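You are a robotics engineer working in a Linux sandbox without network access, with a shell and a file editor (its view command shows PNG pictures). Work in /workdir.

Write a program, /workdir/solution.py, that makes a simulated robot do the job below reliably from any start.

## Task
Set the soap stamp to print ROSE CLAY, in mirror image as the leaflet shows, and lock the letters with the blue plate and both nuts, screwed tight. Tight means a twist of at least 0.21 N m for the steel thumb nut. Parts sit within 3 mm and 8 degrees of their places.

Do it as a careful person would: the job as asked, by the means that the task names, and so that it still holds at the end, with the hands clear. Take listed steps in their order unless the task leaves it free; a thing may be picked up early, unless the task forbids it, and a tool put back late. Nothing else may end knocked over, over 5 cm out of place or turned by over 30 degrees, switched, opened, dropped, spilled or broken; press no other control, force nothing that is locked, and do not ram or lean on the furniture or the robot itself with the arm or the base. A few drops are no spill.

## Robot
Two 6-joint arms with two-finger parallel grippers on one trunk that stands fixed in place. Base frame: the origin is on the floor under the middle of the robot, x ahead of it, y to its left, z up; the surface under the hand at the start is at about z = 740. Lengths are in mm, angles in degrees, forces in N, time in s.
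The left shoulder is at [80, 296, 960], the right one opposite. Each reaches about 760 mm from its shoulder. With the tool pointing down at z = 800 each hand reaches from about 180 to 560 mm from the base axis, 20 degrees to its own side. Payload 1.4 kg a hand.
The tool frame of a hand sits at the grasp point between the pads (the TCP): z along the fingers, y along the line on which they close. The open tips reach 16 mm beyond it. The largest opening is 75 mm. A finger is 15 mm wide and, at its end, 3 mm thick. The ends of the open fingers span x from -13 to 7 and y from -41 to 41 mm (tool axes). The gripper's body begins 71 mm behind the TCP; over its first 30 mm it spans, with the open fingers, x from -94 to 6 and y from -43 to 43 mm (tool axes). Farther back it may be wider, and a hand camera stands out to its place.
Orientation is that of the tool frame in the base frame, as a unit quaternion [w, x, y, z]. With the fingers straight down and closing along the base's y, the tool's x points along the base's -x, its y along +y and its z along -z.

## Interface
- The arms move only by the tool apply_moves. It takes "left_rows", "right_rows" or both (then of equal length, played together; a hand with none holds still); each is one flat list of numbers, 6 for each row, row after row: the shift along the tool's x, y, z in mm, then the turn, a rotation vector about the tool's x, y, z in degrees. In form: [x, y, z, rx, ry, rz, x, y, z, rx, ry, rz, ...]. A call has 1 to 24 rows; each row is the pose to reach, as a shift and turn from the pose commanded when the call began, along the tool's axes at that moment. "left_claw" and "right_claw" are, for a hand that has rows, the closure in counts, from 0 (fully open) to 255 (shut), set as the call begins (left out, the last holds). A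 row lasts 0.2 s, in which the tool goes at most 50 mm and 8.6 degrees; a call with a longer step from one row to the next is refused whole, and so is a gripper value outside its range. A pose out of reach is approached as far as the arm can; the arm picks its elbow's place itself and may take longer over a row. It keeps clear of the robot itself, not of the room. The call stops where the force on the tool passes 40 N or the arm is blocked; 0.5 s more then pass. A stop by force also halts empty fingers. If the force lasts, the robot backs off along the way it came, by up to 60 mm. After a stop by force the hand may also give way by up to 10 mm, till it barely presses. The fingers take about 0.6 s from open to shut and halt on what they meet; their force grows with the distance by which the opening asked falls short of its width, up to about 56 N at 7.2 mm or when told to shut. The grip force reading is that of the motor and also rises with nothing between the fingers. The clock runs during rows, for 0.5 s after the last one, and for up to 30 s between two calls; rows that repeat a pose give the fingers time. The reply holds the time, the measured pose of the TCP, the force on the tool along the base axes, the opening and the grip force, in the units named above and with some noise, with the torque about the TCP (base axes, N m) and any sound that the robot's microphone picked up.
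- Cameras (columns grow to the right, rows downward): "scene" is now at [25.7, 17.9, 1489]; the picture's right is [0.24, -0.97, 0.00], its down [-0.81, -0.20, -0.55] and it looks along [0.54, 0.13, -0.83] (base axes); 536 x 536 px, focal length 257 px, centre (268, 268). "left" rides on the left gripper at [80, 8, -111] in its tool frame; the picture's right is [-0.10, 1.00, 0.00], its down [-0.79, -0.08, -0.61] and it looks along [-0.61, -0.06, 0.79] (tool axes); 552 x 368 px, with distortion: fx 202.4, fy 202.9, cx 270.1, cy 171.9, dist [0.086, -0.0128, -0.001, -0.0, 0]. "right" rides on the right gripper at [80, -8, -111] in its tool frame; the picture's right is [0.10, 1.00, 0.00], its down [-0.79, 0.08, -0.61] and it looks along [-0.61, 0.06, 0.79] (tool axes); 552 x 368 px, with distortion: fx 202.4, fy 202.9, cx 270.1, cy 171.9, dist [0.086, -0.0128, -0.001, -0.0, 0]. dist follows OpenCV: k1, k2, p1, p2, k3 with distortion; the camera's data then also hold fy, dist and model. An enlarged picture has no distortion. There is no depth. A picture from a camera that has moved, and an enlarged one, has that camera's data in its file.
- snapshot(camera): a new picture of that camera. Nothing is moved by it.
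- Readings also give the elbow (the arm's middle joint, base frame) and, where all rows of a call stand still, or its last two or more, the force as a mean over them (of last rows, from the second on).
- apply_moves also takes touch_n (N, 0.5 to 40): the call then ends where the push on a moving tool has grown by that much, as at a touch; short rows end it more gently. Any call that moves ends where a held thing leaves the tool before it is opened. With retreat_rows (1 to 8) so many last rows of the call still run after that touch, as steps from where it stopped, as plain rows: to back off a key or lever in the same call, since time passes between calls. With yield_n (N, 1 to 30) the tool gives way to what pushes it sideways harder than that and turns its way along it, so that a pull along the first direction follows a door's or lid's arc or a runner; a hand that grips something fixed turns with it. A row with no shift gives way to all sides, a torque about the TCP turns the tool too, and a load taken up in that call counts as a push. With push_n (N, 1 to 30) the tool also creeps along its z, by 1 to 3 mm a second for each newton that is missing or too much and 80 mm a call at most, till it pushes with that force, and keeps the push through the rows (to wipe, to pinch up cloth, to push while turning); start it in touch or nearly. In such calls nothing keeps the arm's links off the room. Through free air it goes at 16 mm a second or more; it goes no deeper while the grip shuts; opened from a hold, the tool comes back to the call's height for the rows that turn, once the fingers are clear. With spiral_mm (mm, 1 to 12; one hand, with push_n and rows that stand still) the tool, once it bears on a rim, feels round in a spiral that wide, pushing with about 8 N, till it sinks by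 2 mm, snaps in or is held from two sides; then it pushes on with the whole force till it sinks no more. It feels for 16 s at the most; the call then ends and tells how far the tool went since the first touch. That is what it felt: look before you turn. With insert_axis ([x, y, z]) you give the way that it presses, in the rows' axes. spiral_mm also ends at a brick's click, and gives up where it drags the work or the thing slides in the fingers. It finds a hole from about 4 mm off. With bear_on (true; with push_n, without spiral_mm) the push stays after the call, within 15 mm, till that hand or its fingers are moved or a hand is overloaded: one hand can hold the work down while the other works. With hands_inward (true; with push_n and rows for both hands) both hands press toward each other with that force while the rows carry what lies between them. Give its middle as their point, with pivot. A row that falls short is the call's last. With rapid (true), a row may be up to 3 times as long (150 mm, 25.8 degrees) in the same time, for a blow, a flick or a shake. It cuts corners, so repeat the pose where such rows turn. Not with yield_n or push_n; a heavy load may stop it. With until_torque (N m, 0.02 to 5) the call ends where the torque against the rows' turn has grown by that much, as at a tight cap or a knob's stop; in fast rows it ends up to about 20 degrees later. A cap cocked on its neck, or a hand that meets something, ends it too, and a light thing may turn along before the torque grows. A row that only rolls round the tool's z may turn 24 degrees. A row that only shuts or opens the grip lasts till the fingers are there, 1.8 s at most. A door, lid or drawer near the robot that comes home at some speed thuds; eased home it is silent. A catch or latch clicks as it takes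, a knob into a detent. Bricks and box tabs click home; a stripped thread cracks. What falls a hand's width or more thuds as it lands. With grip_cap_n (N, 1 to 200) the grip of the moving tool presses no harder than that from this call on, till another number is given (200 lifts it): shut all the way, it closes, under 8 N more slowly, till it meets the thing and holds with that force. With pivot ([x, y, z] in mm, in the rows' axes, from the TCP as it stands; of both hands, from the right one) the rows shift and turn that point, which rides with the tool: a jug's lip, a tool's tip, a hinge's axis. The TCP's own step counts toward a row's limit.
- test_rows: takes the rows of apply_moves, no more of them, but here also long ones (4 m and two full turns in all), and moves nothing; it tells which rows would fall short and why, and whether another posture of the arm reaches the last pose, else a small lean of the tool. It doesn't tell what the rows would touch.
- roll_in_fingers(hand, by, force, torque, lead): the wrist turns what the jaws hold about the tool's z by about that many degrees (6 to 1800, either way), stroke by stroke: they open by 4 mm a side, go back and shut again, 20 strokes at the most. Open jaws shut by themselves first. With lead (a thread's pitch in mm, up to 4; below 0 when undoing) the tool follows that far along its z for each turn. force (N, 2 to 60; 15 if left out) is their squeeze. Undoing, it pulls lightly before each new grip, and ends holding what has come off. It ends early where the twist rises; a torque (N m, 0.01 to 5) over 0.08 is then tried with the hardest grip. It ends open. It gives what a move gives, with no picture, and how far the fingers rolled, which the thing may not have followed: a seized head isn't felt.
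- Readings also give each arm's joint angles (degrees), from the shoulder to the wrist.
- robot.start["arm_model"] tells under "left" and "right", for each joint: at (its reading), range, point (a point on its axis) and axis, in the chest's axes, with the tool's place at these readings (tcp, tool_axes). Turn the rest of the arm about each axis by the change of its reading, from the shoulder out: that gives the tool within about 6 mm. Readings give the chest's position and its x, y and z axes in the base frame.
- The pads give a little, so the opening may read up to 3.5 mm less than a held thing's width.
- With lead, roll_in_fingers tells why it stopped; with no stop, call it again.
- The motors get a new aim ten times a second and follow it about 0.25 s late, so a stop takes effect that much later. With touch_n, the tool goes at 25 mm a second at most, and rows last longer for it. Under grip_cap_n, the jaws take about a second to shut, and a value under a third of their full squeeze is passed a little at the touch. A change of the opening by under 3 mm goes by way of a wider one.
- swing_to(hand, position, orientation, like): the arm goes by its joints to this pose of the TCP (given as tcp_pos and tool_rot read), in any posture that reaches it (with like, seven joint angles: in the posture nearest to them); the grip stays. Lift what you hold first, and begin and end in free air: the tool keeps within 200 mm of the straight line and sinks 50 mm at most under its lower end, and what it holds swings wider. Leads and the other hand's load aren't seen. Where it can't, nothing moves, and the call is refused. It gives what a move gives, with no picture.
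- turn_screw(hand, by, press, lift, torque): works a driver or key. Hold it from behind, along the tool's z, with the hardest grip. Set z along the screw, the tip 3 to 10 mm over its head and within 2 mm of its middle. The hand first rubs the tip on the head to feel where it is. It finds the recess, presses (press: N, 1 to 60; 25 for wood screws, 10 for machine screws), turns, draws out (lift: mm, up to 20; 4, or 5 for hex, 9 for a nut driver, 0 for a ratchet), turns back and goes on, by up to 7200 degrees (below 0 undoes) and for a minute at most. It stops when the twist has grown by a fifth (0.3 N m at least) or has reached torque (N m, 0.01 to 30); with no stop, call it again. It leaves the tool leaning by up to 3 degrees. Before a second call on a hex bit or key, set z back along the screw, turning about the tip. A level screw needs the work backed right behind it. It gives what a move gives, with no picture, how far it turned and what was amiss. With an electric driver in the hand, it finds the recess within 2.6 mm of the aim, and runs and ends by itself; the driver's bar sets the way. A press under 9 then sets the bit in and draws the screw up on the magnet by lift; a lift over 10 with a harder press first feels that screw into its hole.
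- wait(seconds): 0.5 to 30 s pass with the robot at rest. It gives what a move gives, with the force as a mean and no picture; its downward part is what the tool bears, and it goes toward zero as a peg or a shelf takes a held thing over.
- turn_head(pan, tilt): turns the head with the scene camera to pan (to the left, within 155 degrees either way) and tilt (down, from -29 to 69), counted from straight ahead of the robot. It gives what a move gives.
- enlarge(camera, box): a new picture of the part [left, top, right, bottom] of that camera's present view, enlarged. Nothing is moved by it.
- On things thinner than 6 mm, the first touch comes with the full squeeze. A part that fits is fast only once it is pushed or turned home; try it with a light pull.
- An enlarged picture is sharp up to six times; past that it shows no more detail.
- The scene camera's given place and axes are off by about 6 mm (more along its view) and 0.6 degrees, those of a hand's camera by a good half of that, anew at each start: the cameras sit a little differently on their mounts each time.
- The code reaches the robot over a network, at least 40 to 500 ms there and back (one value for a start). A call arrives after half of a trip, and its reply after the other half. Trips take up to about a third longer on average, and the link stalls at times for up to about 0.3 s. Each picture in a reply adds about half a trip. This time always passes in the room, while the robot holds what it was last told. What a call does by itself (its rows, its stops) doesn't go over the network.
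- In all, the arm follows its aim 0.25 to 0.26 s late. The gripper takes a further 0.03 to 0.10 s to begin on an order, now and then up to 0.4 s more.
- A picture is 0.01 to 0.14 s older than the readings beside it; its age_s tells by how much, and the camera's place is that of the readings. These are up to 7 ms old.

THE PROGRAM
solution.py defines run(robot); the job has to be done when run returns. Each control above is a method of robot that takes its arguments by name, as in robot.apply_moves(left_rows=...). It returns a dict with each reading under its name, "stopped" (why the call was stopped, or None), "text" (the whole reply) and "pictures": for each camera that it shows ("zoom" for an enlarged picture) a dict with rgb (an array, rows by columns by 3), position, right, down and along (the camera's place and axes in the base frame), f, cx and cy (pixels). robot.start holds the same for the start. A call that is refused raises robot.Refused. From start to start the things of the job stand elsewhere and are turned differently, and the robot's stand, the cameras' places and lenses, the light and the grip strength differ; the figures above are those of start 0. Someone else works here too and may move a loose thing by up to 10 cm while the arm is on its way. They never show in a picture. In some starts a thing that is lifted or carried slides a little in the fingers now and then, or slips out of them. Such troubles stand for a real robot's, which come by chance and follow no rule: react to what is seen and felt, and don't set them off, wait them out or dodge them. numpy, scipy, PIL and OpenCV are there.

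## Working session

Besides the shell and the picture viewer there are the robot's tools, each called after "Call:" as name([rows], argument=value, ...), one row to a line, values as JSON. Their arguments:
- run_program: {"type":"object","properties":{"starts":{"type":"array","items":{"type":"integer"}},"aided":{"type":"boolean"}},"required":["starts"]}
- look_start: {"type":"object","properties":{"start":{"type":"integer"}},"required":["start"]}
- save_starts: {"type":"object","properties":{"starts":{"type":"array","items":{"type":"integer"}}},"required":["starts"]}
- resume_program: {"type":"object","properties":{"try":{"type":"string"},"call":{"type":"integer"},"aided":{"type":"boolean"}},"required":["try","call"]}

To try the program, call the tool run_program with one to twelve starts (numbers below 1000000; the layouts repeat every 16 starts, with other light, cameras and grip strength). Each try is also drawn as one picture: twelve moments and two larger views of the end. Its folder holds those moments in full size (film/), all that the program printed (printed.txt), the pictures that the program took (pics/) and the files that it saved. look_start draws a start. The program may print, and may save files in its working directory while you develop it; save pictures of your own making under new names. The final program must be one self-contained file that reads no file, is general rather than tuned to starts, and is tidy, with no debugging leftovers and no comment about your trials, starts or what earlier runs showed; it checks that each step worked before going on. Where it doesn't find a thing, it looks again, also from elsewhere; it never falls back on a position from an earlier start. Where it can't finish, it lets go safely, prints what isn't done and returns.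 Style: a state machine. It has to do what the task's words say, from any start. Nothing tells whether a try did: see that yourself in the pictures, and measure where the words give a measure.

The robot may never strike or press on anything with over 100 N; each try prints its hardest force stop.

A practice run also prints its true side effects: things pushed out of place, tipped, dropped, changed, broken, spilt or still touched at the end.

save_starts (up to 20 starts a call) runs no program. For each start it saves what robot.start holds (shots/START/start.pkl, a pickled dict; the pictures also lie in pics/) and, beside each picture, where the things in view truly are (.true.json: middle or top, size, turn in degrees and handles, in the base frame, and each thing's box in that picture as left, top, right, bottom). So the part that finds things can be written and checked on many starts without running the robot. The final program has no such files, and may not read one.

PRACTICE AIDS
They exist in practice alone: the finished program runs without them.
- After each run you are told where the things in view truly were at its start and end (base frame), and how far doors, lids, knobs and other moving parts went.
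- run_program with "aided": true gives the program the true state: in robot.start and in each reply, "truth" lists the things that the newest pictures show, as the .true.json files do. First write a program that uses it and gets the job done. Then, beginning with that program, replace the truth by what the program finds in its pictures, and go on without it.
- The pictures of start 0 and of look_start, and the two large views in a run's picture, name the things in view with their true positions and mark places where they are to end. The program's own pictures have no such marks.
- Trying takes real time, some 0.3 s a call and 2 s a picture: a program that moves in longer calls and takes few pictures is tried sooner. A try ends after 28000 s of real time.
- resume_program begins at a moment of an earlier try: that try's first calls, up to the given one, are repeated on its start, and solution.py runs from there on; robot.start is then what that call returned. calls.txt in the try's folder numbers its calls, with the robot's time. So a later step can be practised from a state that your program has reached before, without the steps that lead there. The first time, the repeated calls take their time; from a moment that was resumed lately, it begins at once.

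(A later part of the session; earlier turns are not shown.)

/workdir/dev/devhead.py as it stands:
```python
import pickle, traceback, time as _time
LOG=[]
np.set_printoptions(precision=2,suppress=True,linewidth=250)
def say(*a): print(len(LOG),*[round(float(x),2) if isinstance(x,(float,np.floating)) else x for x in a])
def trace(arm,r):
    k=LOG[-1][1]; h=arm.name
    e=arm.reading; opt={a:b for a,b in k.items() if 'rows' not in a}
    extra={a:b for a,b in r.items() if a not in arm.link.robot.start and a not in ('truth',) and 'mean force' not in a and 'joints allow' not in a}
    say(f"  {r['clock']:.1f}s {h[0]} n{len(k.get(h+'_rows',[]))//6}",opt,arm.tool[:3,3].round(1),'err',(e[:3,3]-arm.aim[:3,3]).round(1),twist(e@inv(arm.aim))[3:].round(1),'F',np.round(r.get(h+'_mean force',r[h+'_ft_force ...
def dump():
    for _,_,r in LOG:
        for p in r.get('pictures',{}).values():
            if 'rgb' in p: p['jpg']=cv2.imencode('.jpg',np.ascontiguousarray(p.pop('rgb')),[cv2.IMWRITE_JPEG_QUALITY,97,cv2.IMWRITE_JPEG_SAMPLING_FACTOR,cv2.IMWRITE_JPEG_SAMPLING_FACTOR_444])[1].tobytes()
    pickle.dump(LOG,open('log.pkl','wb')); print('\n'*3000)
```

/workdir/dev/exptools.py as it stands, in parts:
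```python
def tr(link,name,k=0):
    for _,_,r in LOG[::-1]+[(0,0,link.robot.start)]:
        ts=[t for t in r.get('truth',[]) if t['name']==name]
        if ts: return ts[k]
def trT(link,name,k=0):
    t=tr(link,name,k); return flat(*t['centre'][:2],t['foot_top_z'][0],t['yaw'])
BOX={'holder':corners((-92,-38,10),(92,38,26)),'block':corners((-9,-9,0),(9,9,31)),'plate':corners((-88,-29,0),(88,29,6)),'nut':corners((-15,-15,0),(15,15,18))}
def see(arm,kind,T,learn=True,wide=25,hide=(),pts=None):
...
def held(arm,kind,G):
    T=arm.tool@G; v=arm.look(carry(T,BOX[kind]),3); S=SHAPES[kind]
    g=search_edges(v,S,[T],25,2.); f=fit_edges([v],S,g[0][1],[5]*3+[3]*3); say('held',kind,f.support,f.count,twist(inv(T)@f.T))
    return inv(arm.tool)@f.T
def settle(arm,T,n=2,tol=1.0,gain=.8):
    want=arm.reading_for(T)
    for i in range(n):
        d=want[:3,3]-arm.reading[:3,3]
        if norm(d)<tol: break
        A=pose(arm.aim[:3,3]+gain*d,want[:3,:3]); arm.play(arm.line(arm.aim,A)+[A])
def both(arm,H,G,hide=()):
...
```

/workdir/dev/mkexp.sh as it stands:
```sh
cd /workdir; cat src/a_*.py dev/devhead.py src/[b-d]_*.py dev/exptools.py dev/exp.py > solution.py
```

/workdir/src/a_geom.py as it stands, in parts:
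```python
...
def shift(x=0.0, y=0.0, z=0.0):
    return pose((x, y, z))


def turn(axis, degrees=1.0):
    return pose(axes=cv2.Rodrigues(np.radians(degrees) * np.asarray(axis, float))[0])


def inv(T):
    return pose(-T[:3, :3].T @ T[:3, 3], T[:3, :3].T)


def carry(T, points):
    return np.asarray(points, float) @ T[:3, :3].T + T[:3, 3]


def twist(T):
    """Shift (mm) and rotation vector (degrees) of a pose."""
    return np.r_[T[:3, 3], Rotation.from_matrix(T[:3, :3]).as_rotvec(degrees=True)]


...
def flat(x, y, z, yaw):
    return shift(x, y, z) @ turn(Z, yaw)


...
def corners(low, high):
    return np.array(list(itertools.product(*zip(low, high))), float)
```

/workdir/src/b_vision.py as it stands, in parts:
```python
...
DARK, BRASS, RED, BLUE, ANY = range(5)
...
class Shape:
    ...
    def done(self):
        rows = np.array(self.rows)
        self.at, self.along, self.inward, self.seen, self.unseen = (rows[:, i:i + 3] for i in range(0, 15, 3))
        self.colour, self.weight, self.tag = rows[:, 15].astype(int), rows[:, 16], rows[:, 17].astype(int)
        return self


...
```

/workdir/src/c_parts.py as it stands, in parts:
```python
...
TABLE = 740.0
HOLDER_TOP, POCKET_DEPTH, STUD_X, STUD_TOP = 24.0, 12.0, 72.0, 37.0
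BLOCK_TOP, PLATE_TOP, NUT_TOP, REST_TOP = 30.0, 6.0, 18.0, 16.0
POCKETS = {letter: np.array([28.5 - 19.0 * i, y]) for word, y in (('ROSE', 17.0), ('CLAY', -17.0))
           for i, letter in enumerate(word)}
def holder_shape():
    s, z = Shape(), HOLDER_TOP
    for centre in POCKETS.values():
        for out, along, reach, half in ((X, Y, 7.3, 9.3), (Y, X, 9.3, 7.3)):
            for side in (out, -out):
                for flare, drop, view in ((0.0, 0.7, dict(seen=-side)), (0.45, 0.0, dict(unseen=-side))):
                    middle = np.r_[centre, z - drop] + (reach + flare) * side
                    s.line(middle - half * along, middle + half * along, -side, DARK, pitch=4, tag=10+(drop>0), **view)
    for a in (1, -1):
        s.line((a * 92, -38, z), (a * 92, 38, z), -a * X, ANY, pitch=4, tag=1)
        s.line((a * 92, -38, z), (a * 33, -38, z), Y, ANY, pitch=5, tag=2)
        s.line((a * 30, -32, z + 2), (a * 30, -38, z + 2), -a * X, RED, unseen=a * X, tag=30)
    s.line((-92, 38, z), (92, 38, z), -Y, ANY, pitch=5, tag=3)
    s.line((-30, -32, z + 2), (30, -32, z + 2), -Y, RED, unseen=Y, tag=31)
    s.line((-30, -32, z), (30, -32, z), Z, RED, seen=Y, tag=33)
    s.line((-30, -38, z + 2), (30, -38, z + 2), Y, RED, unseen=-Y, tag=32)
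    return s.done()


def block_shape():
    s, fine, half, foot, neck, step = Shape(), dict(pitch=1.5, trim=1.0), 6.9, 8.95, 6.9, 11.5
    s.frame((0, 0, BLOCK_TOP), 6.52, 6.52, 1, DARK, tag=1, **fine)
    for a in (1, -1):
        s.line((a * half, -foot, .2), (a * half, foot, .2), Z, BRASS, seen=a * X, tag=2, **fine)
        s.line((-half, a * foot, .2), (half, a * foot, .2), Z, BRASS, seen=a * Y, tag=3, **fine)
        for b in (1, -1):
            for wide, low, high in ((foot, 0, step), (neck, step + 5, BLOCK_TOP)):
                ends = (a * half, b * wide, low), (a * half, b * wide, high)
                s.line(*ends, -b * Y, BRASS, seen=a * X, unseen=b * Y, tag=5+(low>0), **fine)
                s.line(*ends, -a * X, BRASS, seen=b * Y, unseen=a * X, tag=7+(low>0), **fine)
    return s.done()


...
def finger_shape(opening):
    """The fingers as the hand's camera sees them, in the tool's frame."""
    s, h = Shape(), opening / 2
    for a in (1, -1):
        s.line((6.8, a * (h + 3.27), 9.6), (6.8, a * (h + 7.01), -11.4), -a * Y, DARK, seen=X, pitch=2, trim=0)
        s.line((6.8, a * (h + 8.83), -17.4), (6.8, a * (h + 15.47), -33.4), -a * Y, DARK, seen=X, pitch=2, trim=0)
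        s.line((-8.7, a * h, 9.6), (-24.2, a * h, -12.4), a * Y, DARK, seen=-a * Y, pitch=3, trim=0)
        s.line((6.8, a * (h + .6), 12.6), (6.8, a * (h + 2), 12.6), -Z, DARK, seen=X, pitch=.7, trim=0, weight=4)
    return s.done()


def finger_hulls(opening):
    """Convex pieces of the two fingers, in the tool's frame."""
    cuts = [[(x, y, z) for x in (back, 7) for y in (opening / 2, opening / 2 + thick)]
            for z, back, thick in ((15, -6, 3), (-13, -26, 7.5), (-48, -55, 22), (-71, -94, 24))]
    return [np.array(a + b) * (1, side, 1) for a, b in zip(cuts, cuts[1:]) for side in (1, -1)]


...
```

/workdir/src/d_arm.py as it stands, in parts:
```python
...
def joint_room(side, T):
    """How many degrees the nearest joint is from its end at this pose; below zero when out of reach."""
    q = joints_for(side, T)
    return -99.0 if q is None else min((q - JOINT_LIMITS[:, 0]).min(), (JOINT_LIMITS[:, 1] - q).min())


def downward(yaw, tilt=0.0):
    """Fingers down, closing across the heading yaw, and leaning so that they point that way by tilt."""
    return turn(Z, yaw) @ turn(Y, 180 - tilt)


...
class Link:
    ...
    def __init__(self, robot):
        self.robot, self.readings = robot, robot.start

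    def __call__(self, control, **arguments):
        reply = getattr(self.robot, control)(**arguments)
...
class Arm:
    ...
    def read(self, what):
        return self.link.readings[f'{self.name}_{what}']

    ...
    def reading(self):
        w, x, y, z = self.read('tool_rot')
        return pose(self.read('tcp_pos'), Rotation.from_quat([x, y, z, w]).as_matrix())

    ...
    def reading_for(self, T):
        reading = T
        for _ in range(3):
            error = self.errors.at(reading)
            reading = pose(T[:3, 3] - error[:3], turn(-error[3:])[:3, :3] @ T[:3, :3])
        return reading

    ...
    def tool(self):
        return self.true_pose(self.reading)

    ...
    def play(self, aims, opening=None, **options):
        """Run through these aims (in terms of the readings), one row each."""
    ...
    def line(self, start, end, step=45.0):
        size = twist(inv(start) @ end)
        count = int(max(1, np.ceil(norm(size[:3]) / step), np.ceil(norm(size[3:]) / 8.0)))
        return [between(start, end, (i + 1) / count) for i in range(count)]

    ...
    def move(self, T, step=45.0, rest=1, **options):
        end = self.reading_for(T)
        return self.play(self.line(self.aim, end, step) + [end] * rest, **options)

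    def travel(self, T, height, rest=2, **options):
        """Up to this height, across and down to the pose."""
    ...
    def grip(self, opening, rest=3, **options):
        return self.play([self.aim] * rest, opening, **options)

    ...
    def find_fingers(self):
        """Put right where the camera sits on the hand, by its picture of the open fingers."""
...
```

View /tmp/a.png

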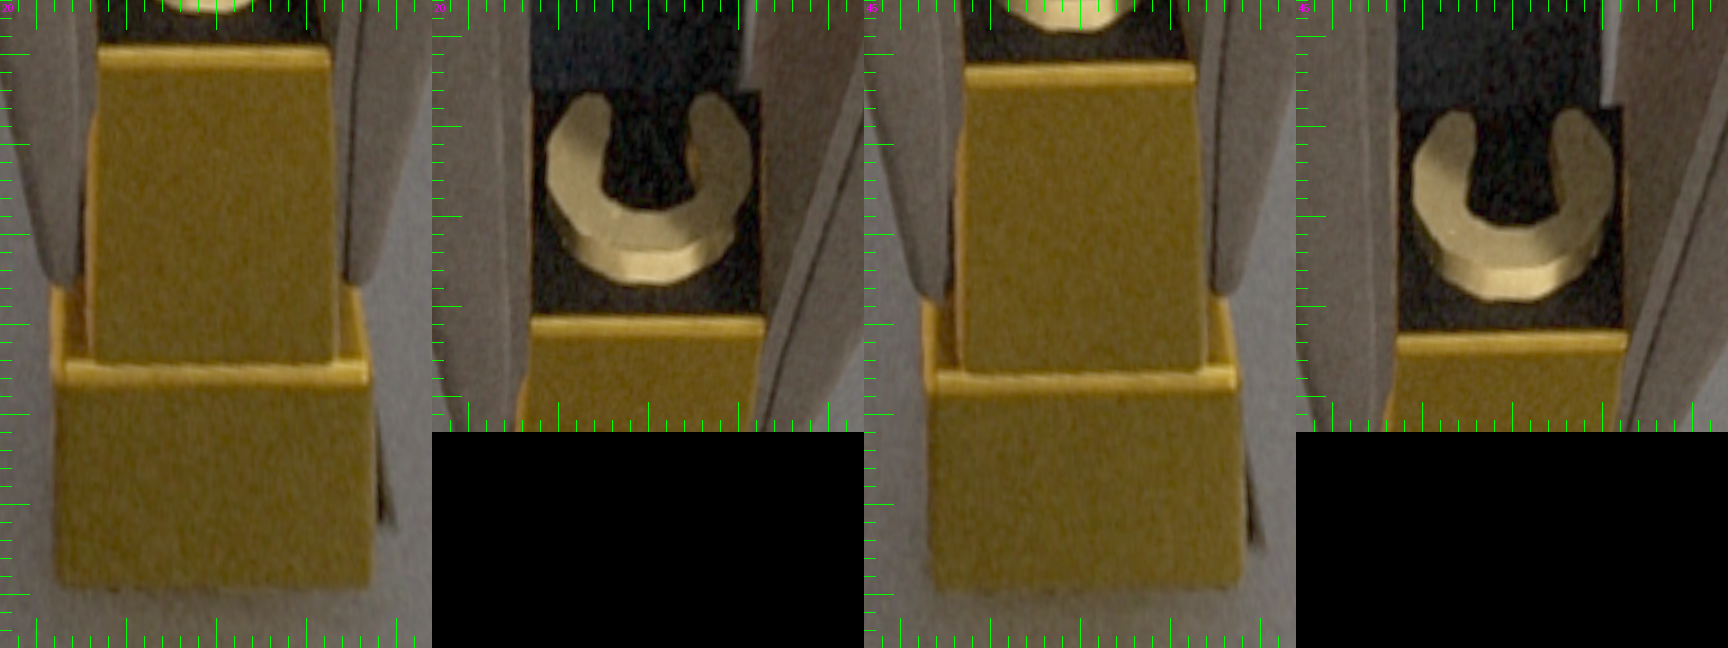

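```bash
cd /workdir && python3 - <<'E'
s=open('src/c_parts.py').read()
s=s.replace("BLOCK_TOP, PLATE_TOP, NUT_TOP, REST_TOP = 30.0,","BLOCK_TOP, PLATE_TOP, NUT_TOP, REST_TOP = 29.3,")
s=s.replace("dict(pitch=1.5, trim=1.0), 6.9, 8.95, 6.9, 11.5","dict(pitch=1.5, trim=1.0), 6.85, 8.85, 6.85, 11.8")
open('src/c_parts.py','w').write(s)
s=open('src/d_arm.py').read()
s=s.replace("""        self.robot, self.readings = robot, robot.start
""","""        self.robot, self.readings = robot, robot.start
        START.append(robot.start)  # DEV
""")
open('src/d_arm.py','w').write(s)
s=open('dev/devhead.py').read()
s=s.replace("LOG=[]","LOG=[]; START=[]").replace("for _,_,r in LOG:\n        for p","for _,_,r in LOG+[(0,0,START[0])]:\n        for p").replace("pickle.dump(LOG,open('log.pkl','wb'));","pickle.dump(LOG,open('log.pkl','wb')); pickle.dump(START[0],open('start.pkl','wb'));")
s=s.replace("r['stopped'] or '',extra or '')","(r['stopped'] or '')[:90],str(extra or '')[:160])").replace("if a not in arm.link.robot.start and","if a not in arm.link.robot.start and 'stopped' not in a and")
open('dev/devhead.py','w').write(s)
E
cat > dev/exp.py <<'E'
def grasp_in_block(yaw,tilt,overlap=12):
    return shift(0,0,30.5-overlap)@downward(yaw,tilt)@shift(-1,0,-16)
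def leaning(u,s,o,z,deg=(10,8)):
    c=np.array([7*u[0],9*u[1],0])
    return shift(*(c+(o*u[0],o*u[1],z)))@turn((-u[1]*deg[1]*s,u[0]*deg[0]*s,0))@shift(*-c)
def exp(link,L,R):
    R.travel(shift(250,-480,960)@downward(0),950)
    L.find_fingers()
    H=trT(link,'stamp holder'); B=trT(link,'letter c block')
    T=H@shift(-52,0,HOLDER_TOP+16)@downward(180)
    L.travel(shift(z=20)@T,850,opening=20); see(L,'holder',H)
    L.move(shift(z=-9)@T,step=5,rest=2); f,v=see(L,'holder',H,wide=8); say('tool in holder',inv(f.rel)[:3,3])
    P=H@shift(*POCKETS['C'],HOLDER_TOP)
    g=grasp_in_block(180,10)
    L.travel(shift(z=40)@B@g,860,opening=36); f,v=see(L,'block',B)
    L.move(B@g,step=10,rest=2); f,v=see(L,'block',B,wide=8)
    G=f.rel
    L.grip(0); G=held(L,'block',G); say('G',twist(g@G),'block z',(L.tool@G)[:3,3]); L.move(shift(z=60)@B@g,step=20); G=held(L,'block',G); say('G',twist(g@G))
    L.travel(shift(z=15)@P@inv(G),850)
    rel,G,fh,fb=both(L,H,G)
    for off,u in (((0,0),(1,1)),((2,0),(1,1)),((-2,0),(1,-1)),((0,2),(1,-1)),((0,-2),(1,1)),((-2,2),(-1,1)),((2,2),(-1,-1)),((-1,-1),(-1,-1)),((0,0),(-1,1))):
        say('=== offset',off,u)
        at=lambda *a: L.reading_for(P@shift(*off)@leaning(u,*a)@inv(G))
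        hover=at(1,-3,6)
        L.play(L.line(L.aim,shift(z=8)@hover)+[hover]*3)
        rel,G,fh,fb=both(L,H,G); say('hover',twist(inv(leaning(u,1,-3,6))@inv(P)@H@rel))
        lag=at(1,-3,6)[:3,3]-L.reading[:3,3]; lag=shift(*(.5*lag[:2]))
        keys=[(1,-3,2),(1,-3,-2),(1,-3,-5.5),(1,-3,-5.5),(1,1,-6),(1,6,-7),(1,6,-7),(.7,6,-8),(.35,5,-9),(0,5,-10),(0,2,-14),(0,0,-17),(0,0,-17)]
        L.play([lag@at(*k) for k in keys])
        say('block in pocket',twist(inv(P)@L.tool@G))
        A=shift(z=30)@L.aim; L.play(L.line(L.aim,A,10)+[A])
    rel,G,fh,fb=both(L,H,G)
    L.play([lag@at(*k) for k in [(1,-3,6)]*2+keys]); say('block in pocket',twist(inv(P)@L.tool@G))
    L.grip(20); L.move(shift(z=30)@L.tool); see(L,'holder',H)
    link('snapshot',camera='scene'); say(tr(link,'letter c block'))
E
python3 - <<'E'
s=open('/workdir/dev/exp.py').read()
s=s.replace("L.play([lag@at(*k) for k in [(1,-3,6)]*2+keys])","L.play(L.line(L.aim,at(1,-3,6))+[lag@at(*k) for k in [(1,-3,6)]*2+keys])")
open('/workdir/dev/exp.py','w').write(s)
E
sh dev/mkexp.sh
```

```text
(no output)
```

Call:
run_program(starts=[1], aided=true)

```text
start 1: the program ran to its end; ended at 91 s after 58 calls; force stops 0; side effects: none; picture: runs/011_start1/film.png
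truly, at the start (base frame, mm): stamp holder middle [360.0, 149.0, 759.0], turned 162.0 degrees; letter r block middle [666.0, 161.0, 755.0], turned -1.0 degrees; letter o block middle [571.0, 173.0, 755.0], turned 37.0 degrees; letter s block middle [533.0, 85.0, 755.0], turned -53.0 degrees; letter e block middle [547.0, 352.0, 755.0], turned -78.0 degrees; letter c block middle [491.0, 158.0, 755.0], turned -85.0 degrees; letter l block middle [618.0, 52.0, 755.0], turned -103.0 degrees; letter a block middle [491.0, 21.0, 755.0], turned -171.0 degrees; letter y block middle [591.0, 131.0, 755.0], turned -169.0 degrees; keeper plate middle [489.0, -146.0, 759.0], turned -113.0 degrees; steel thumb nut middle [626.0, 10.0, 749.0], turned -102.0 degrees; steel thumb nut middle [645.0, -84.0, 749.0], turned 116.0 degrees; plate rest middle [489.0, -146.0, 748.0], turned -113.0 degrees; letter k block middle [468.0, 345.0, 755.0], turned -90.0 degrees; letter t block middle [598.0, 345.0, 755.0], turned -90.0 degrees
truly, at the end (base frame, mm): stamp holder middle [360.0, 149.0, 759.0], turned 162.0 degrees; letter r block middle [666.0, 161.0, 755.0], turned -1.0 degrees; letter o block middle [571.0, 173.0, 755.0], turned 37.0 degrees; letter s block middle [533.0, 85.0, 755.0], turned -53.0 degrees; letter e block middle [547.0, 352.0, 755.0], turned -78.0 degrees; letter c block middle [339.0, 174.0, 766.0], turned 162.0 degrees; letter l block middle [618.0, 52.0, 755.0], turned -103.0 degrees; letter a block middle [491.0, 21.0, 755.0], turned -171.0 degrees; letter y block middle [591.0, 131.0, 755.0], turned -169.0 degrees; keeper plate middle [489.0, -146.0, 759.0], turned -113.0 degrees; steel thumb nut middle [626.0, 10.0, 749.0], turned -102.0 degrees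; steel thumb nut middle [645.0, -84.0, 749.0], turned 116.0 degrees; letter k block middle [468.0, 345.0, 755.0], turned -90.0 degrees; plate rest middle [489.0, -146.0, 748.0], turned -113.0 degrees
```

```bash
cd /workdir && grep -v '^$' runs/011_start1/printed.txt | cut -c1-230
```

```text
1   3.0s r n12 {} [ 250.8 -480.3  957.6] err [ 0.8 -0.3 -2.4] [-0.3  0.3 -0.1] F [ 2.7 -1.9  1. ] op 75.1  
2 fingers left [ 1.46 -4.75 -2.33 -0.01  0.    0.01] 0.94
3   5.7s l n9 {'left_claw': 187} [411.6 133.5 801.9] err [2.1 0.6 1.9] [-0.2 -0.1  0.3] F [ 0.4 -0.2  1.4] op 19.7  
4 see holder 0.78 163 [ 2.15 -1.33  3.39  0.67 -2.24 -0.81]
4    innovation [-0.56 -1.13 -1.24 -0.06 -2.34  0.81]
4    error [-0.42 -1.08 -1.31 -0.14 -2.18  0.8 ]
5   8.2s l n8 {} [411.1 132.4 778.4] err [ 1.6 -0.5  7.4] [ 0.1 -0.5 -0.1] F [-3.2  1.5  3.2] op 19.7  
6 see holder 0.73 149 [ 1.02 -0.15  0.16  0.22  0.28  0.28]
6    innovation [ 0.97 -0.91 -0.43  0.3   0.2  -0.28]
6    error [ 0.16 -1.61 -1.66  0.07 -2.06  0.64]
6 tool in holder [-54.89   0.54  37.95]
7   13.6s l n23 {'left_claw': 133} [492.9 154.1 818.1] err [ 1.8 -2.1  3.6] [-0.4 -0.2 -0.2] F [-0.7 -0.2  1.2] op 35.7  
8 see block 0.99 59 [-2.2   0.91 -2.49 -0.21  0.06  0.29]
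8    innovation [-1.05 -2.22  2.5  -0.04 -0.22 -0.29]
8    error [ 0.03 -2.32  0.56  0.12 -2.05  0.6 ]
9   16.1s l n7 {} [490.9 153.7 776.9] err [-0.3 -2.5  2.4] [-0.5 -0.2 -0.2] F [-0.6  0.   0.9] op 35.7  
10 see block 0.97 74 [ 0.26  0.06  0.12 -0.16  0.03  0.3 ]
10    innovation [-0.21  0.26 -0.11 -0.02 -0.16 -0.3 ]
10    error [ 0.12 -2.14  0.36  0.09 -2.16  0.5 ]
11   17.6s l n3 {'left_claw': 255} [490.5 154.6 775.9] err [-0.5 -1.9  1.5] [-0.2 -0.1 -0.3] F [ 1.5 -0.6  0.5] op 13.0  
12 held block 0.99 30 [ 1.21 -0.91  1.43 -0.54 -0.2  -0.36]
12 G [-1.31 -0.43 -0.88 -0.82  0.39  0.2 ] block z [490.01 157.47 740.53]
13   19.4s l n5 {} [489.2 155.7 829.5] err [-2.  -0.5 -4.8] [-0.   0.6 -0.1] F [ 0.8 -1.1 -0.9] op 13.0  
14 held block 0.91 38 [ 0.06  0.14  0.04  0.43 -0.05 -0.5 ]
14 G [-1.25 -0.28 -0.84 -0.39  0.34 -0.3 ]
15   24.3s l n21 {} [336.3 174.9 815.8] err [0.9 0.1 1.5] [ 0.1 -0.3  0.3] F [0.1 0.6 0.8] op 13.0  
16    innovation [ 1.21  0.2   0.35 -0.34  0.51 -0.03]
16 both 0.94 0.77 G [-0.1  -0.01 -0.07 -0.08  0.15  0.14]
16 === offset (0, 0) (1, 1)
17   26.1s l n5 {} [332.2 173.9 808.2] err [0.5 0.  1.8] [-0.   0.1 -0.1] F [0.4 0.2 1.6] op 13.0  
18    innovation [ 0.03  1.28  0.38 -1.39  0.55 -0.12]
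18 both 0.96 0.87 G [ 0.04 -0.06 -0.06  0.14 -0.22  0.1 ]
18 hover [-0.26 -0.77  1.84  1.7  -0.43  0.16]
19   29.5s l n13 {} [336.1 174.7 785.8] err [1.  0.2 3.3] [ 0.4 -0.7  0.2] F [-2.7  0.8  1.5] op 13.0  
19 block in pocket [ -1.1   -0.63 -13.62  -0.59   0.51   0.26]
20   31.1s l n5 {} [333.7 175.3 810.6] err [-1.4  0.7 -1.7] [0.7 0.1 0.1] F [ 0.1  0.4 -1.7] op 13.0  
20 === offset (2, 0) (1, 1)
21   32.6s l n5 {} [330.2 173.9 807.5] err [ 0.6 -0.5  1.1] [-0.2  0.5 -0.1] F [0.5 0.1 0.8] op 13.0  
22    innovation [-0.21  0.86 -0.7  -0.99  0.23 -0.04]
22 both 0.94 0.88 G [ 0.08 -0.05  0.08 -0.18 -0.02  0.04]
22 hover [ 1.95  0.24  0.68  1.14 -0.33  0.03]
23   36.1s l n13 {} [336.2 175.5 785.4] err [ 2.9 -0.   3. ] [ 0.1 -0.6  0.1] F [-4.   0.3  3.2] op 13.0  
23 block in pocket [ -0.92  -1.13 -13.89  -0.24   0.55   0.15]
24   37.7s l n5 {} [333.1 177.7 809.4] err [-0.3  2.1 -2.8] [0.5 0.4 0.2] F [ 0.  -0.1 -2.3] op 13.0  
24 === offset (-2, 0) (1, -1)
25   39.3s l n5 {} [334.9 176.7 807.1] err [ 0.1 -0.4  0.7] [0.1 0.1 0. ] F [-1.1 -0.4  1.1] op 13.0  
26    innovation [-0.42 -1.17  1.09  0.61  0.26 -0.57]
26 both 0.99 0.71 G [-0.08  0.16 -0.1  -0.16  0.06 -0.14]
26 hover [-2.12  1.74  0.97 -0.6  -0.53 -0.69]
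27   42.6s l n13 {} [337.  174.8 785.7] err [-0.5 -0.5  3.2] [-0.6 -0.1 -0.2] F [-3.   1.8  4.7] op 13.0  
27 block in pocket [ -1.73   0.08 -13.73   0.51   0.31  -0.22]
28   44.2s l n5 {} [336.4 175.4 808.9] err [-1.2  0.  -3.5] [-0.3  0.4 -0.2] F [-0.2  0.1 -1.3] op 13.0  
28 === offset (0, 2) (1, -1)
29   45.8s l n5 {} [332.  175.8 806.2] err [-0.3 -0.3 -0.2] [ 0.3  0.2 -0. ] F [-0.  -0.6  1.2] op 13.0  
30    innovation [ 0.26  0.01  0.45  0.25  0.1  -0.28]
30 both 0.99 0.74 G [ 0.03  0.04  0.04 -0.05  0.02 -0.08]
30 hover [ 0.29  2.09 -0.14 -0.44 -0.51 -0.37]
31   49.2s l n13 {} [336.  173.8 785.6] err [1.  0.4 3.1] [-0.2 -0.5 -0.3] F [-2.5  1.6  1.8] op 13.0  
31 block in pocket [ -1.26   1.12 -13.75   0.04   0.58  -0.3 ]
32   50.8s l n5 {} [332.  174.9 809.9] err [-3.1  1.4 -2.4] [ 0.2  0.4 -0.2] F [ 0.   0.6 -2.2] op 13.0  
32 === offset (0, -2) (1, 1)
33   52.4s l n5 {} [332.6 175.4 807.6] err [ 0.2 -0.7  1.1] [-0.2  0.1 -0.1] F [ 0.9 -0.1  1.2] op 13.0  
34    innovation [ 0.21  0.67 -0.63 -0.91  0.41  0.13]
34 both 0.92 0.89 G [ 0.03 -0.1   0.03  0.13 -0.06  0.25]
34 hover [-0.33 -1.54  0.12  1.31 -0.21  0.47]
35   55.8s l n13 {} [336.4 174.9 785.7] err [ 0.5 -2.1  3.3] [ 0.1 -0.4 -0.1] F [-3.   0.6  1.8] op 13.0  
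35 block in pocket [ -1.08  -0.41 -13.63  -0.18   0.33  -0.11]
36   57.4s l n5 {} [333.4 177.3 809.4] err [-2.6  0.1 -2.9] [ 0.3  0.4 -0.1] F [-0.5 -0.7 -2.1] op 13.0  
36 === offset (-2, 2) (-1, 1)
37   59.0s l n5 {} [338.6 168.1 807.6] err [-0.7 -1.3  0.1] [-0.1 -0.  -0. ] F [-0.8  0.8  0.6] op 13.0  
38    innovation [-0.08 -0.4  -0.18 -0.34  0.13 -0.07]
38 both 0.98 0.85 G [ 0.16 -0.02  0.35  0.08  0.37  0.05]
38 hover [-1.58  4.01  1.14  0.48  0.42 -0.13]
39   62.6s l n13 {} [337.5 174.1 785.5] err [-0.2  1.   3.6] [ 0.8  0.2 -0. ] F [ 1.8 -2.2  7.2] op 13.0  
39 block in pocket [ -1.54  -0.37 -13.52  -0.71  -0.43   0.02]
40   64.2s l n5 {} [336.6 174.4 810.3] err [-1.2  1.1 -1.6] [0.5 0.3 0.1] F [-0.6 -0.7 -1.1] op 13.0  
40 === offset (2, 2) (-1, -1)
41   65.8s l n5 {} [336.9 173.7 807.7] err [-0.1 -0.6  0.7] [-0.  -0.2 -0.2] F [ 0.2 -0.3  1. ] op 13.0  
42    innovation [-0.3  -0.4  -0.45 -0.18  0.24 -0.33]
42 both 0.99 0.72 G [-0.16  0.13 -0.25 -0.08 -0.01 -0.19]
42 hover [ 1.98  3.34 -0.84  0.02 -0.11 -0.76]
43   69.2s l n13 {} [336.1 173.8 785.7] err [ 2.7 -0.5  3.4] [-0.1  0.1  0.1] F [2.3 0.  2.8] op 13.0  
43 block in pocket [ -0.73   1.03 -13.62   0.08  -0.09   0.14]
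44   70.8s l n5 {} [332.  174.8 808.6] err [-1.5  0.3 -3.6] [0.2 0.4 0.2] F [ 0.4 -0.2 -2.5] op 13.0  
44 === offset (-1, -1) (-1, -1)
45   72.4s l n5 {} [341.1 176.9 808. ] err [0.3 0.3 0.6] [ 0.3 -0.4 -0.2] F [-0.4 -0.4  0.6] op 13.0  
46    innovation [-0.19 -0.72 -0.72 -0.19 -0.1  -0.19]
46 both 0.99 0.71 G [ 0.03  0.    0.03 -0.01  0.    0.03]
46 hover [-1.46 -0.8   0.33 -0.31  0.44 -0.32]
47   75.7s l n13 {} [337.5 174.  785.6] err [ 0.5 -1.6  3.5] [-0.3  1.2 -0.1] F [ 4.3 -0.9  3.9] op 13.0  
47 block in pocket [ -1.31   0.74 -13.71   0.6   -1.03  -0.14]
48   77.3s l n5 {} [335.3 175.9 808.8] err [-1.8  0.  -3.3] [-0.1  0.4  0. ] F [-0.4  0.  -1.5] op 13.0  
48 === offset (0, 0) (-1, 1)
49   78.9s l n5 {} [337.4 171.1 807.6] err [-0.9 -0.8  0.3] [-0.3  0.4  0.2] F [-0.6  1.2  0.7] op 13.0  
50    innovation [ 0.71  0.55 -0.44 -0.64  0.04  0.05]
50 both 0.99 0.79 G [ 0.28 -0.2   0.31  0.14 -0.05  0.06]
50 hover [ 0.4   0.78  0.19  1.17 -0.15  0.07]
51   82.3s l n13 {} [336.9 174.2 785.4] err [ 0.6 -0.7  3.5] [ 0.4 -0.   0.2] F [ 1.5 -1.4  2.2] op 13.0  
51 block in pocket [ -1.01  -0.13 -13.52  -0.36  -0.08   0.18]
52   83.9s l n5 {} [334.4 175.7 809.4] err [-2.   0.6 -2.4] [0.5 0.4 0. ] F [ 0.8  0.5 -1.8] op 13.0  
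53    innovation [ 0.11 -0.14 -0.34  0.15 -0.09  0.04]
53 both 0.99 0.75 G [0.06 0.12 0.17 0.04 0.11 0.17]
54   88.1s l n17 {} [337.2 174.6 785.5] err [ 0.7 -0.4  3.8] [0.  0.2 0.1] F [ 1.5 -0.5  2.5] op 13.0  
54 block in pocket [ -1.02  -0.27 -13.22   0.    -0.16   0.09]
55   89.3s l n3 {'left_claw': 187} [338.1 173.7 784.9] err [ 1.6 -1.3  3.1] [ 0.  -0.1 -0. ] F [ 0.8 -0.4  1.9] op 20.0  
56   90.3s l n2 {} [336.2 175.7 812.3] err [-1.9  2.1 -2.5] [0.3 0.4 0.1] F [ 0.8 -1.  -2.1] op 20.0  
57 see holder 0.93 158 [-0.24 -0.99  0.04 -0.14 -0.54 -0.11]
57    innovation [-1.17 -0.54 -0.37 -0.29 -0.47  0.11]
57    error [ 0.7  -1.5  -0.76 -0.39 -1.63  0.51]
58 {'name': 'letter c block', 'centre': [339.0, 174.0, 766.0], 'size': [14.0, 18.0, 31.0], 'yaw': 162.0, 'tilt': 0, 'foot_top_z': [751.0, 782.0]}
```

```bash
cd /workdir && python3 - <<'E'
s=open('src/c_parts.py').read()
s=s.replace("HOLDER_TOP, POCKET_DEPTH, STUD_X, STUD_TOP = 24.0,","HOLDER_TOP, POCKET_DEPTH, STUD_X, STUD_TOP = 23.0,")
a=s.index("        s.line((6.8, a * (h + 3.27)"); b=s.index("    return s.done()",a)
s=s[:a]+"""        s.line((6.8, a * (h + 3.27), 11.6), (6.8, a * (h + 7.01), -9.4), -a * Y, DARK, seen=X, pitch=2, trim=0)
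        s.line((6.8, a * (h + 8.83), -15.4), (6.8, a * (h + 15.47), -31.4), -a * Y, DARK, seen=X, pitch=2, trim=0)
        s.line((-8.7, a * h, 11.6), (-24.2, a * h, -10.4), a * Y, DARK, seen=-a * Y, pitch=3, trim=0)
        s.line((6.8, a * (h + .6), 14.6), (6.8, a * (h + 2), 14.6), -Z, DARK, seen=X, pitch=.7, trim=0, weight=4)
"""+s[b:]
s=s.replace("((15, -6, 3), (-13, -26, 7.5), (-48, -55, 22), (-71, -94, 24))","((15.5, -6, 2.7), (-11, -25, 7.5), (-46, -55, 22), (-71, -94, 24))")
open('src/c_parts.py','w').write(s)
E
cat > dev/exp.py <<'E'
def best(arm,grasps,*Ts):
    r=max((min(joint_room(arm.side,shift(z=h)@T@g) for T in Ts for h in (0,40)),-i) for i,g in enumerate(grasps)); say('room',r); return grasps[-r[1]]
def tail(r): print(r['text'][r['text'].find('head pan'):], r.get('left_wrist_torque'))
def exp(link,L,R):
    L.travel(shift(250,480,960)@downward(0),950)
    R.find_fingers(); L.find_fingers()
    link('snapshot',camera='scene')
    H=trT(link,'stamp holder'); B=trT(link,'keeper plate')
    P=H@shift(z=HOLDER_TOP)
    g=best(R,[shift(0,0,0)@downward(y,t)@shift(-1,0,-16) for y in (0,180) for t in (15,)],B,P@turn(Z,180)); P=P@turn(Z,180)
    if joint_room(-1,P@g)<2: P=P@turn(Z,180)
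    R.travel(shift(z=50)@B@g,860); f,v=see(R,'plate',B)
    R.move(shift(z=12)@B@g,step=20,rest=2); f,v=see(R,'plate',B)
    R.move(B@g,step=6,rest=2); settle(R,B@g); f,v=see(R,'plate',B)
    G=f.rel; R.grip(0); R.move(shift(z=60)@B@g,step=20); G=held(R,'plate',G); say('G',twist(g@G))
    R.travel(shift(z=45)@P@inv(G),860); G=held(R,'plate',G); say('G',twist(g@G))
    hide=[carry(R.tool@G,BOX['plate'])]
    see(R,'holder',H,hide=hide)
    T=shift(z=20)@P@inv(G); R.move(T,rest=2); settle(R,T,2,.6)
    hide=[carry(R.tool@G,BOX['plate'])]
    see(R,'holder',H,hide=hide,wide=8); say('plate',twist(inv(P)@R.tool@G))
    A=R.aim; ax=P[:3,:3]
    rows=[shift(z=-z)@A for z in (3,6,9)]+[shift(*(ax@(r*np.cos(a),r*np.sin(a),-10)))@A for r,a in zip(np.linspace(3,7,16),np.arange(16)*np.pi/3)]+[shift(z=-z)@A for z in (12,16,20,20)]
    R.play(rows); say('plate',twist(inv(P)@R.tool@G))
    R.grip(70); R.move(shift(z=50)@R.tool); see(R,'plate',P,learn=False)
    R.travel(shift(250,-480,960)@downward(0),950)
    link('snapshot',camera='scene'); say(tr(link,'keeper plate'))
    ns=sorted([trT(link,'steel thumb nut',k) for k in (0,1)],key=lambda T:T[0,3])
    N=flat(*ns[0][:3,3],-20); g=shift(z=5)@downward(0)@shift(0,0,-16)
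    L.travel(shift(z=40)@N@g,860,opening=50); f,v=see(L,'nut',N)
    L.move(shift(z=15)@N@g,rest=2); f,v=see(L,'nut',N,wide=8)
    L.move(N@g,step=6,rest=2); settle(L,N@g); f,v=see(L,'nut',N,wide=8)
    G=f.rel; L.grip(0); L.move(shift(z=60)@N@g,step=20); G=held(L,'nut',G); say('G',twist(g@G))
    studs=[(H@shift(x,0,STUD_TOP))[:3,3] for x in (72,-72)]
    S=min(studs,key=lambda s:s[1]); S=flat(*S,-30)
    L.travel(shift(z=20)@S@inv(G),860)
    def where():
        hide=[carry(L.tool@G,BOX['nut'])]
        see(L,'plate',P,hide=hide,wide=12,pts=carry(inv(P)@S,corners((-50,-50,-8),(50,50,18)))); G2=held(L,'nut',G); say('nut on stud',twist(inv(S)@L.tool@G2)); return G2
    G=where()
    T=shift(z=4)@S@inv(G); L.move(T,rest=2); settle(L,T,3,.5); G=where()
    A=L.aim; L.play([shift(z=-z)@A for z in (3,6,9,11,11)]); where()
    link('snapshot',camera='scene'); say([t for t in link.readings.get('truth',LOG[-1][2].get('truth',[])) if 'nut' in t['name']])
    for k in range(3):
        r=link('roll_in_fingers',hand='left',by=[360,900,1800][k],force=15,torque=.35,lead=1.25); L.aim=L.reading; tail(r); say('tool',L.tool[:3,3],L.joints,r['clock'])
        where()
        link('snapshot',camera='scene'); say([t for t in LOG[-1][2].get('truth',[]) if 'nut' in t['name']])
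    L.move(shift(z=50)@L.tool)
E
sh dev/mkexp.sh
```

```text
(no output)
```

Call:
run_program(starts=[7], aided=true)

```text
start 7: the program ran to its end; ended at 66 s after 64 calls; force stops 0; side effects: none; picture: runs/012_start7/film.png
truly, at the start (base frame, mm): stamp holder middle [289.0, 150.0, 759.0], turned 88.0 degrees; letter r block middle [628.0, 168.0, 755.0], turned -140.0 degrees; letter o block middle [380.0, -25.0, 755.0], turned 119.0 degrees; letter s block middle [648.0, -16.0, 755.0], turned -3.0 degrees; letter e block middle [491.0, 10.0, 755.0], turned 107.0 degrees; letter c block middle [545.0, 438.0, 755.0], turned -2.0 degrees; letter l block middle [561.0, -31.0, 755.0], turned -136.0 degrees; letter a block middle [435.0, 203.0, 755.0], turned 149.0 degrees; letter y block middle [578.0, 32.0, 755.0], turned -9.0 degrees; keeper plate middle [481.0, -127.0, 759.0], turned -72.0 degrees; steel thumb nut middle [481.0, 180.0, 749.0], turned -28.0 degrees; steel thumb nut middle [538.0, 142.0, 749.0], turned 102.0 degrees; plate rest middle [481.0, -127.0, 748.0], turned -72.0 degrees; letter k block middle [468.0, 345.0, 755.0], turned -90.0 degrees; letter t block middle [598.0, 345.0, 755.0], turned -90.0 degrees
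truly, at the end (base frame, mm): stamp holder middle [289.0, 150.0, 759.0], turned 88.0 degrees; letter r block middle [628.0, 168.0, 755.0], turned -140.0 degrees; letter o block middle [380.0, -25.0, 755.0], turned 119.0 degrees; letter s block middle [648.0, -16.0, 755.0], turned -3.0 degrees; letter e block middle [491.0, 10.0, 755.0], turned 107.0 degrees; letter c block middle [545.0, 438.0, 755.0], turned -2.0 degrees; letter l block middle [561.0, -31.0, 755.0], turned -136.0 degrees; letter a block middle [435.0, 203.0, 755.0], turned 149.0 degrees; letter y block middle [578.0, 32.0, 755.0], turned -9.0 degrees; keeper plate middle [289.0, 150.0, 767.0], turned -92.0 degrees; steel thumb nut middle [481.0, 180.0, 749.0], turned -28.0 degrees; steel thumb nut middle [538.0, 142.0, 749.0], turned 102.0 degrees; letter k block middle [468.0, 345.0, 755.0], turned -90.0 degrees; letter t block middle [598.0, 345.0, 755.0], turned -90.0 degrees; plate rest middle [481.0, -127.0, 748.0], turned -72.0 degrees
```

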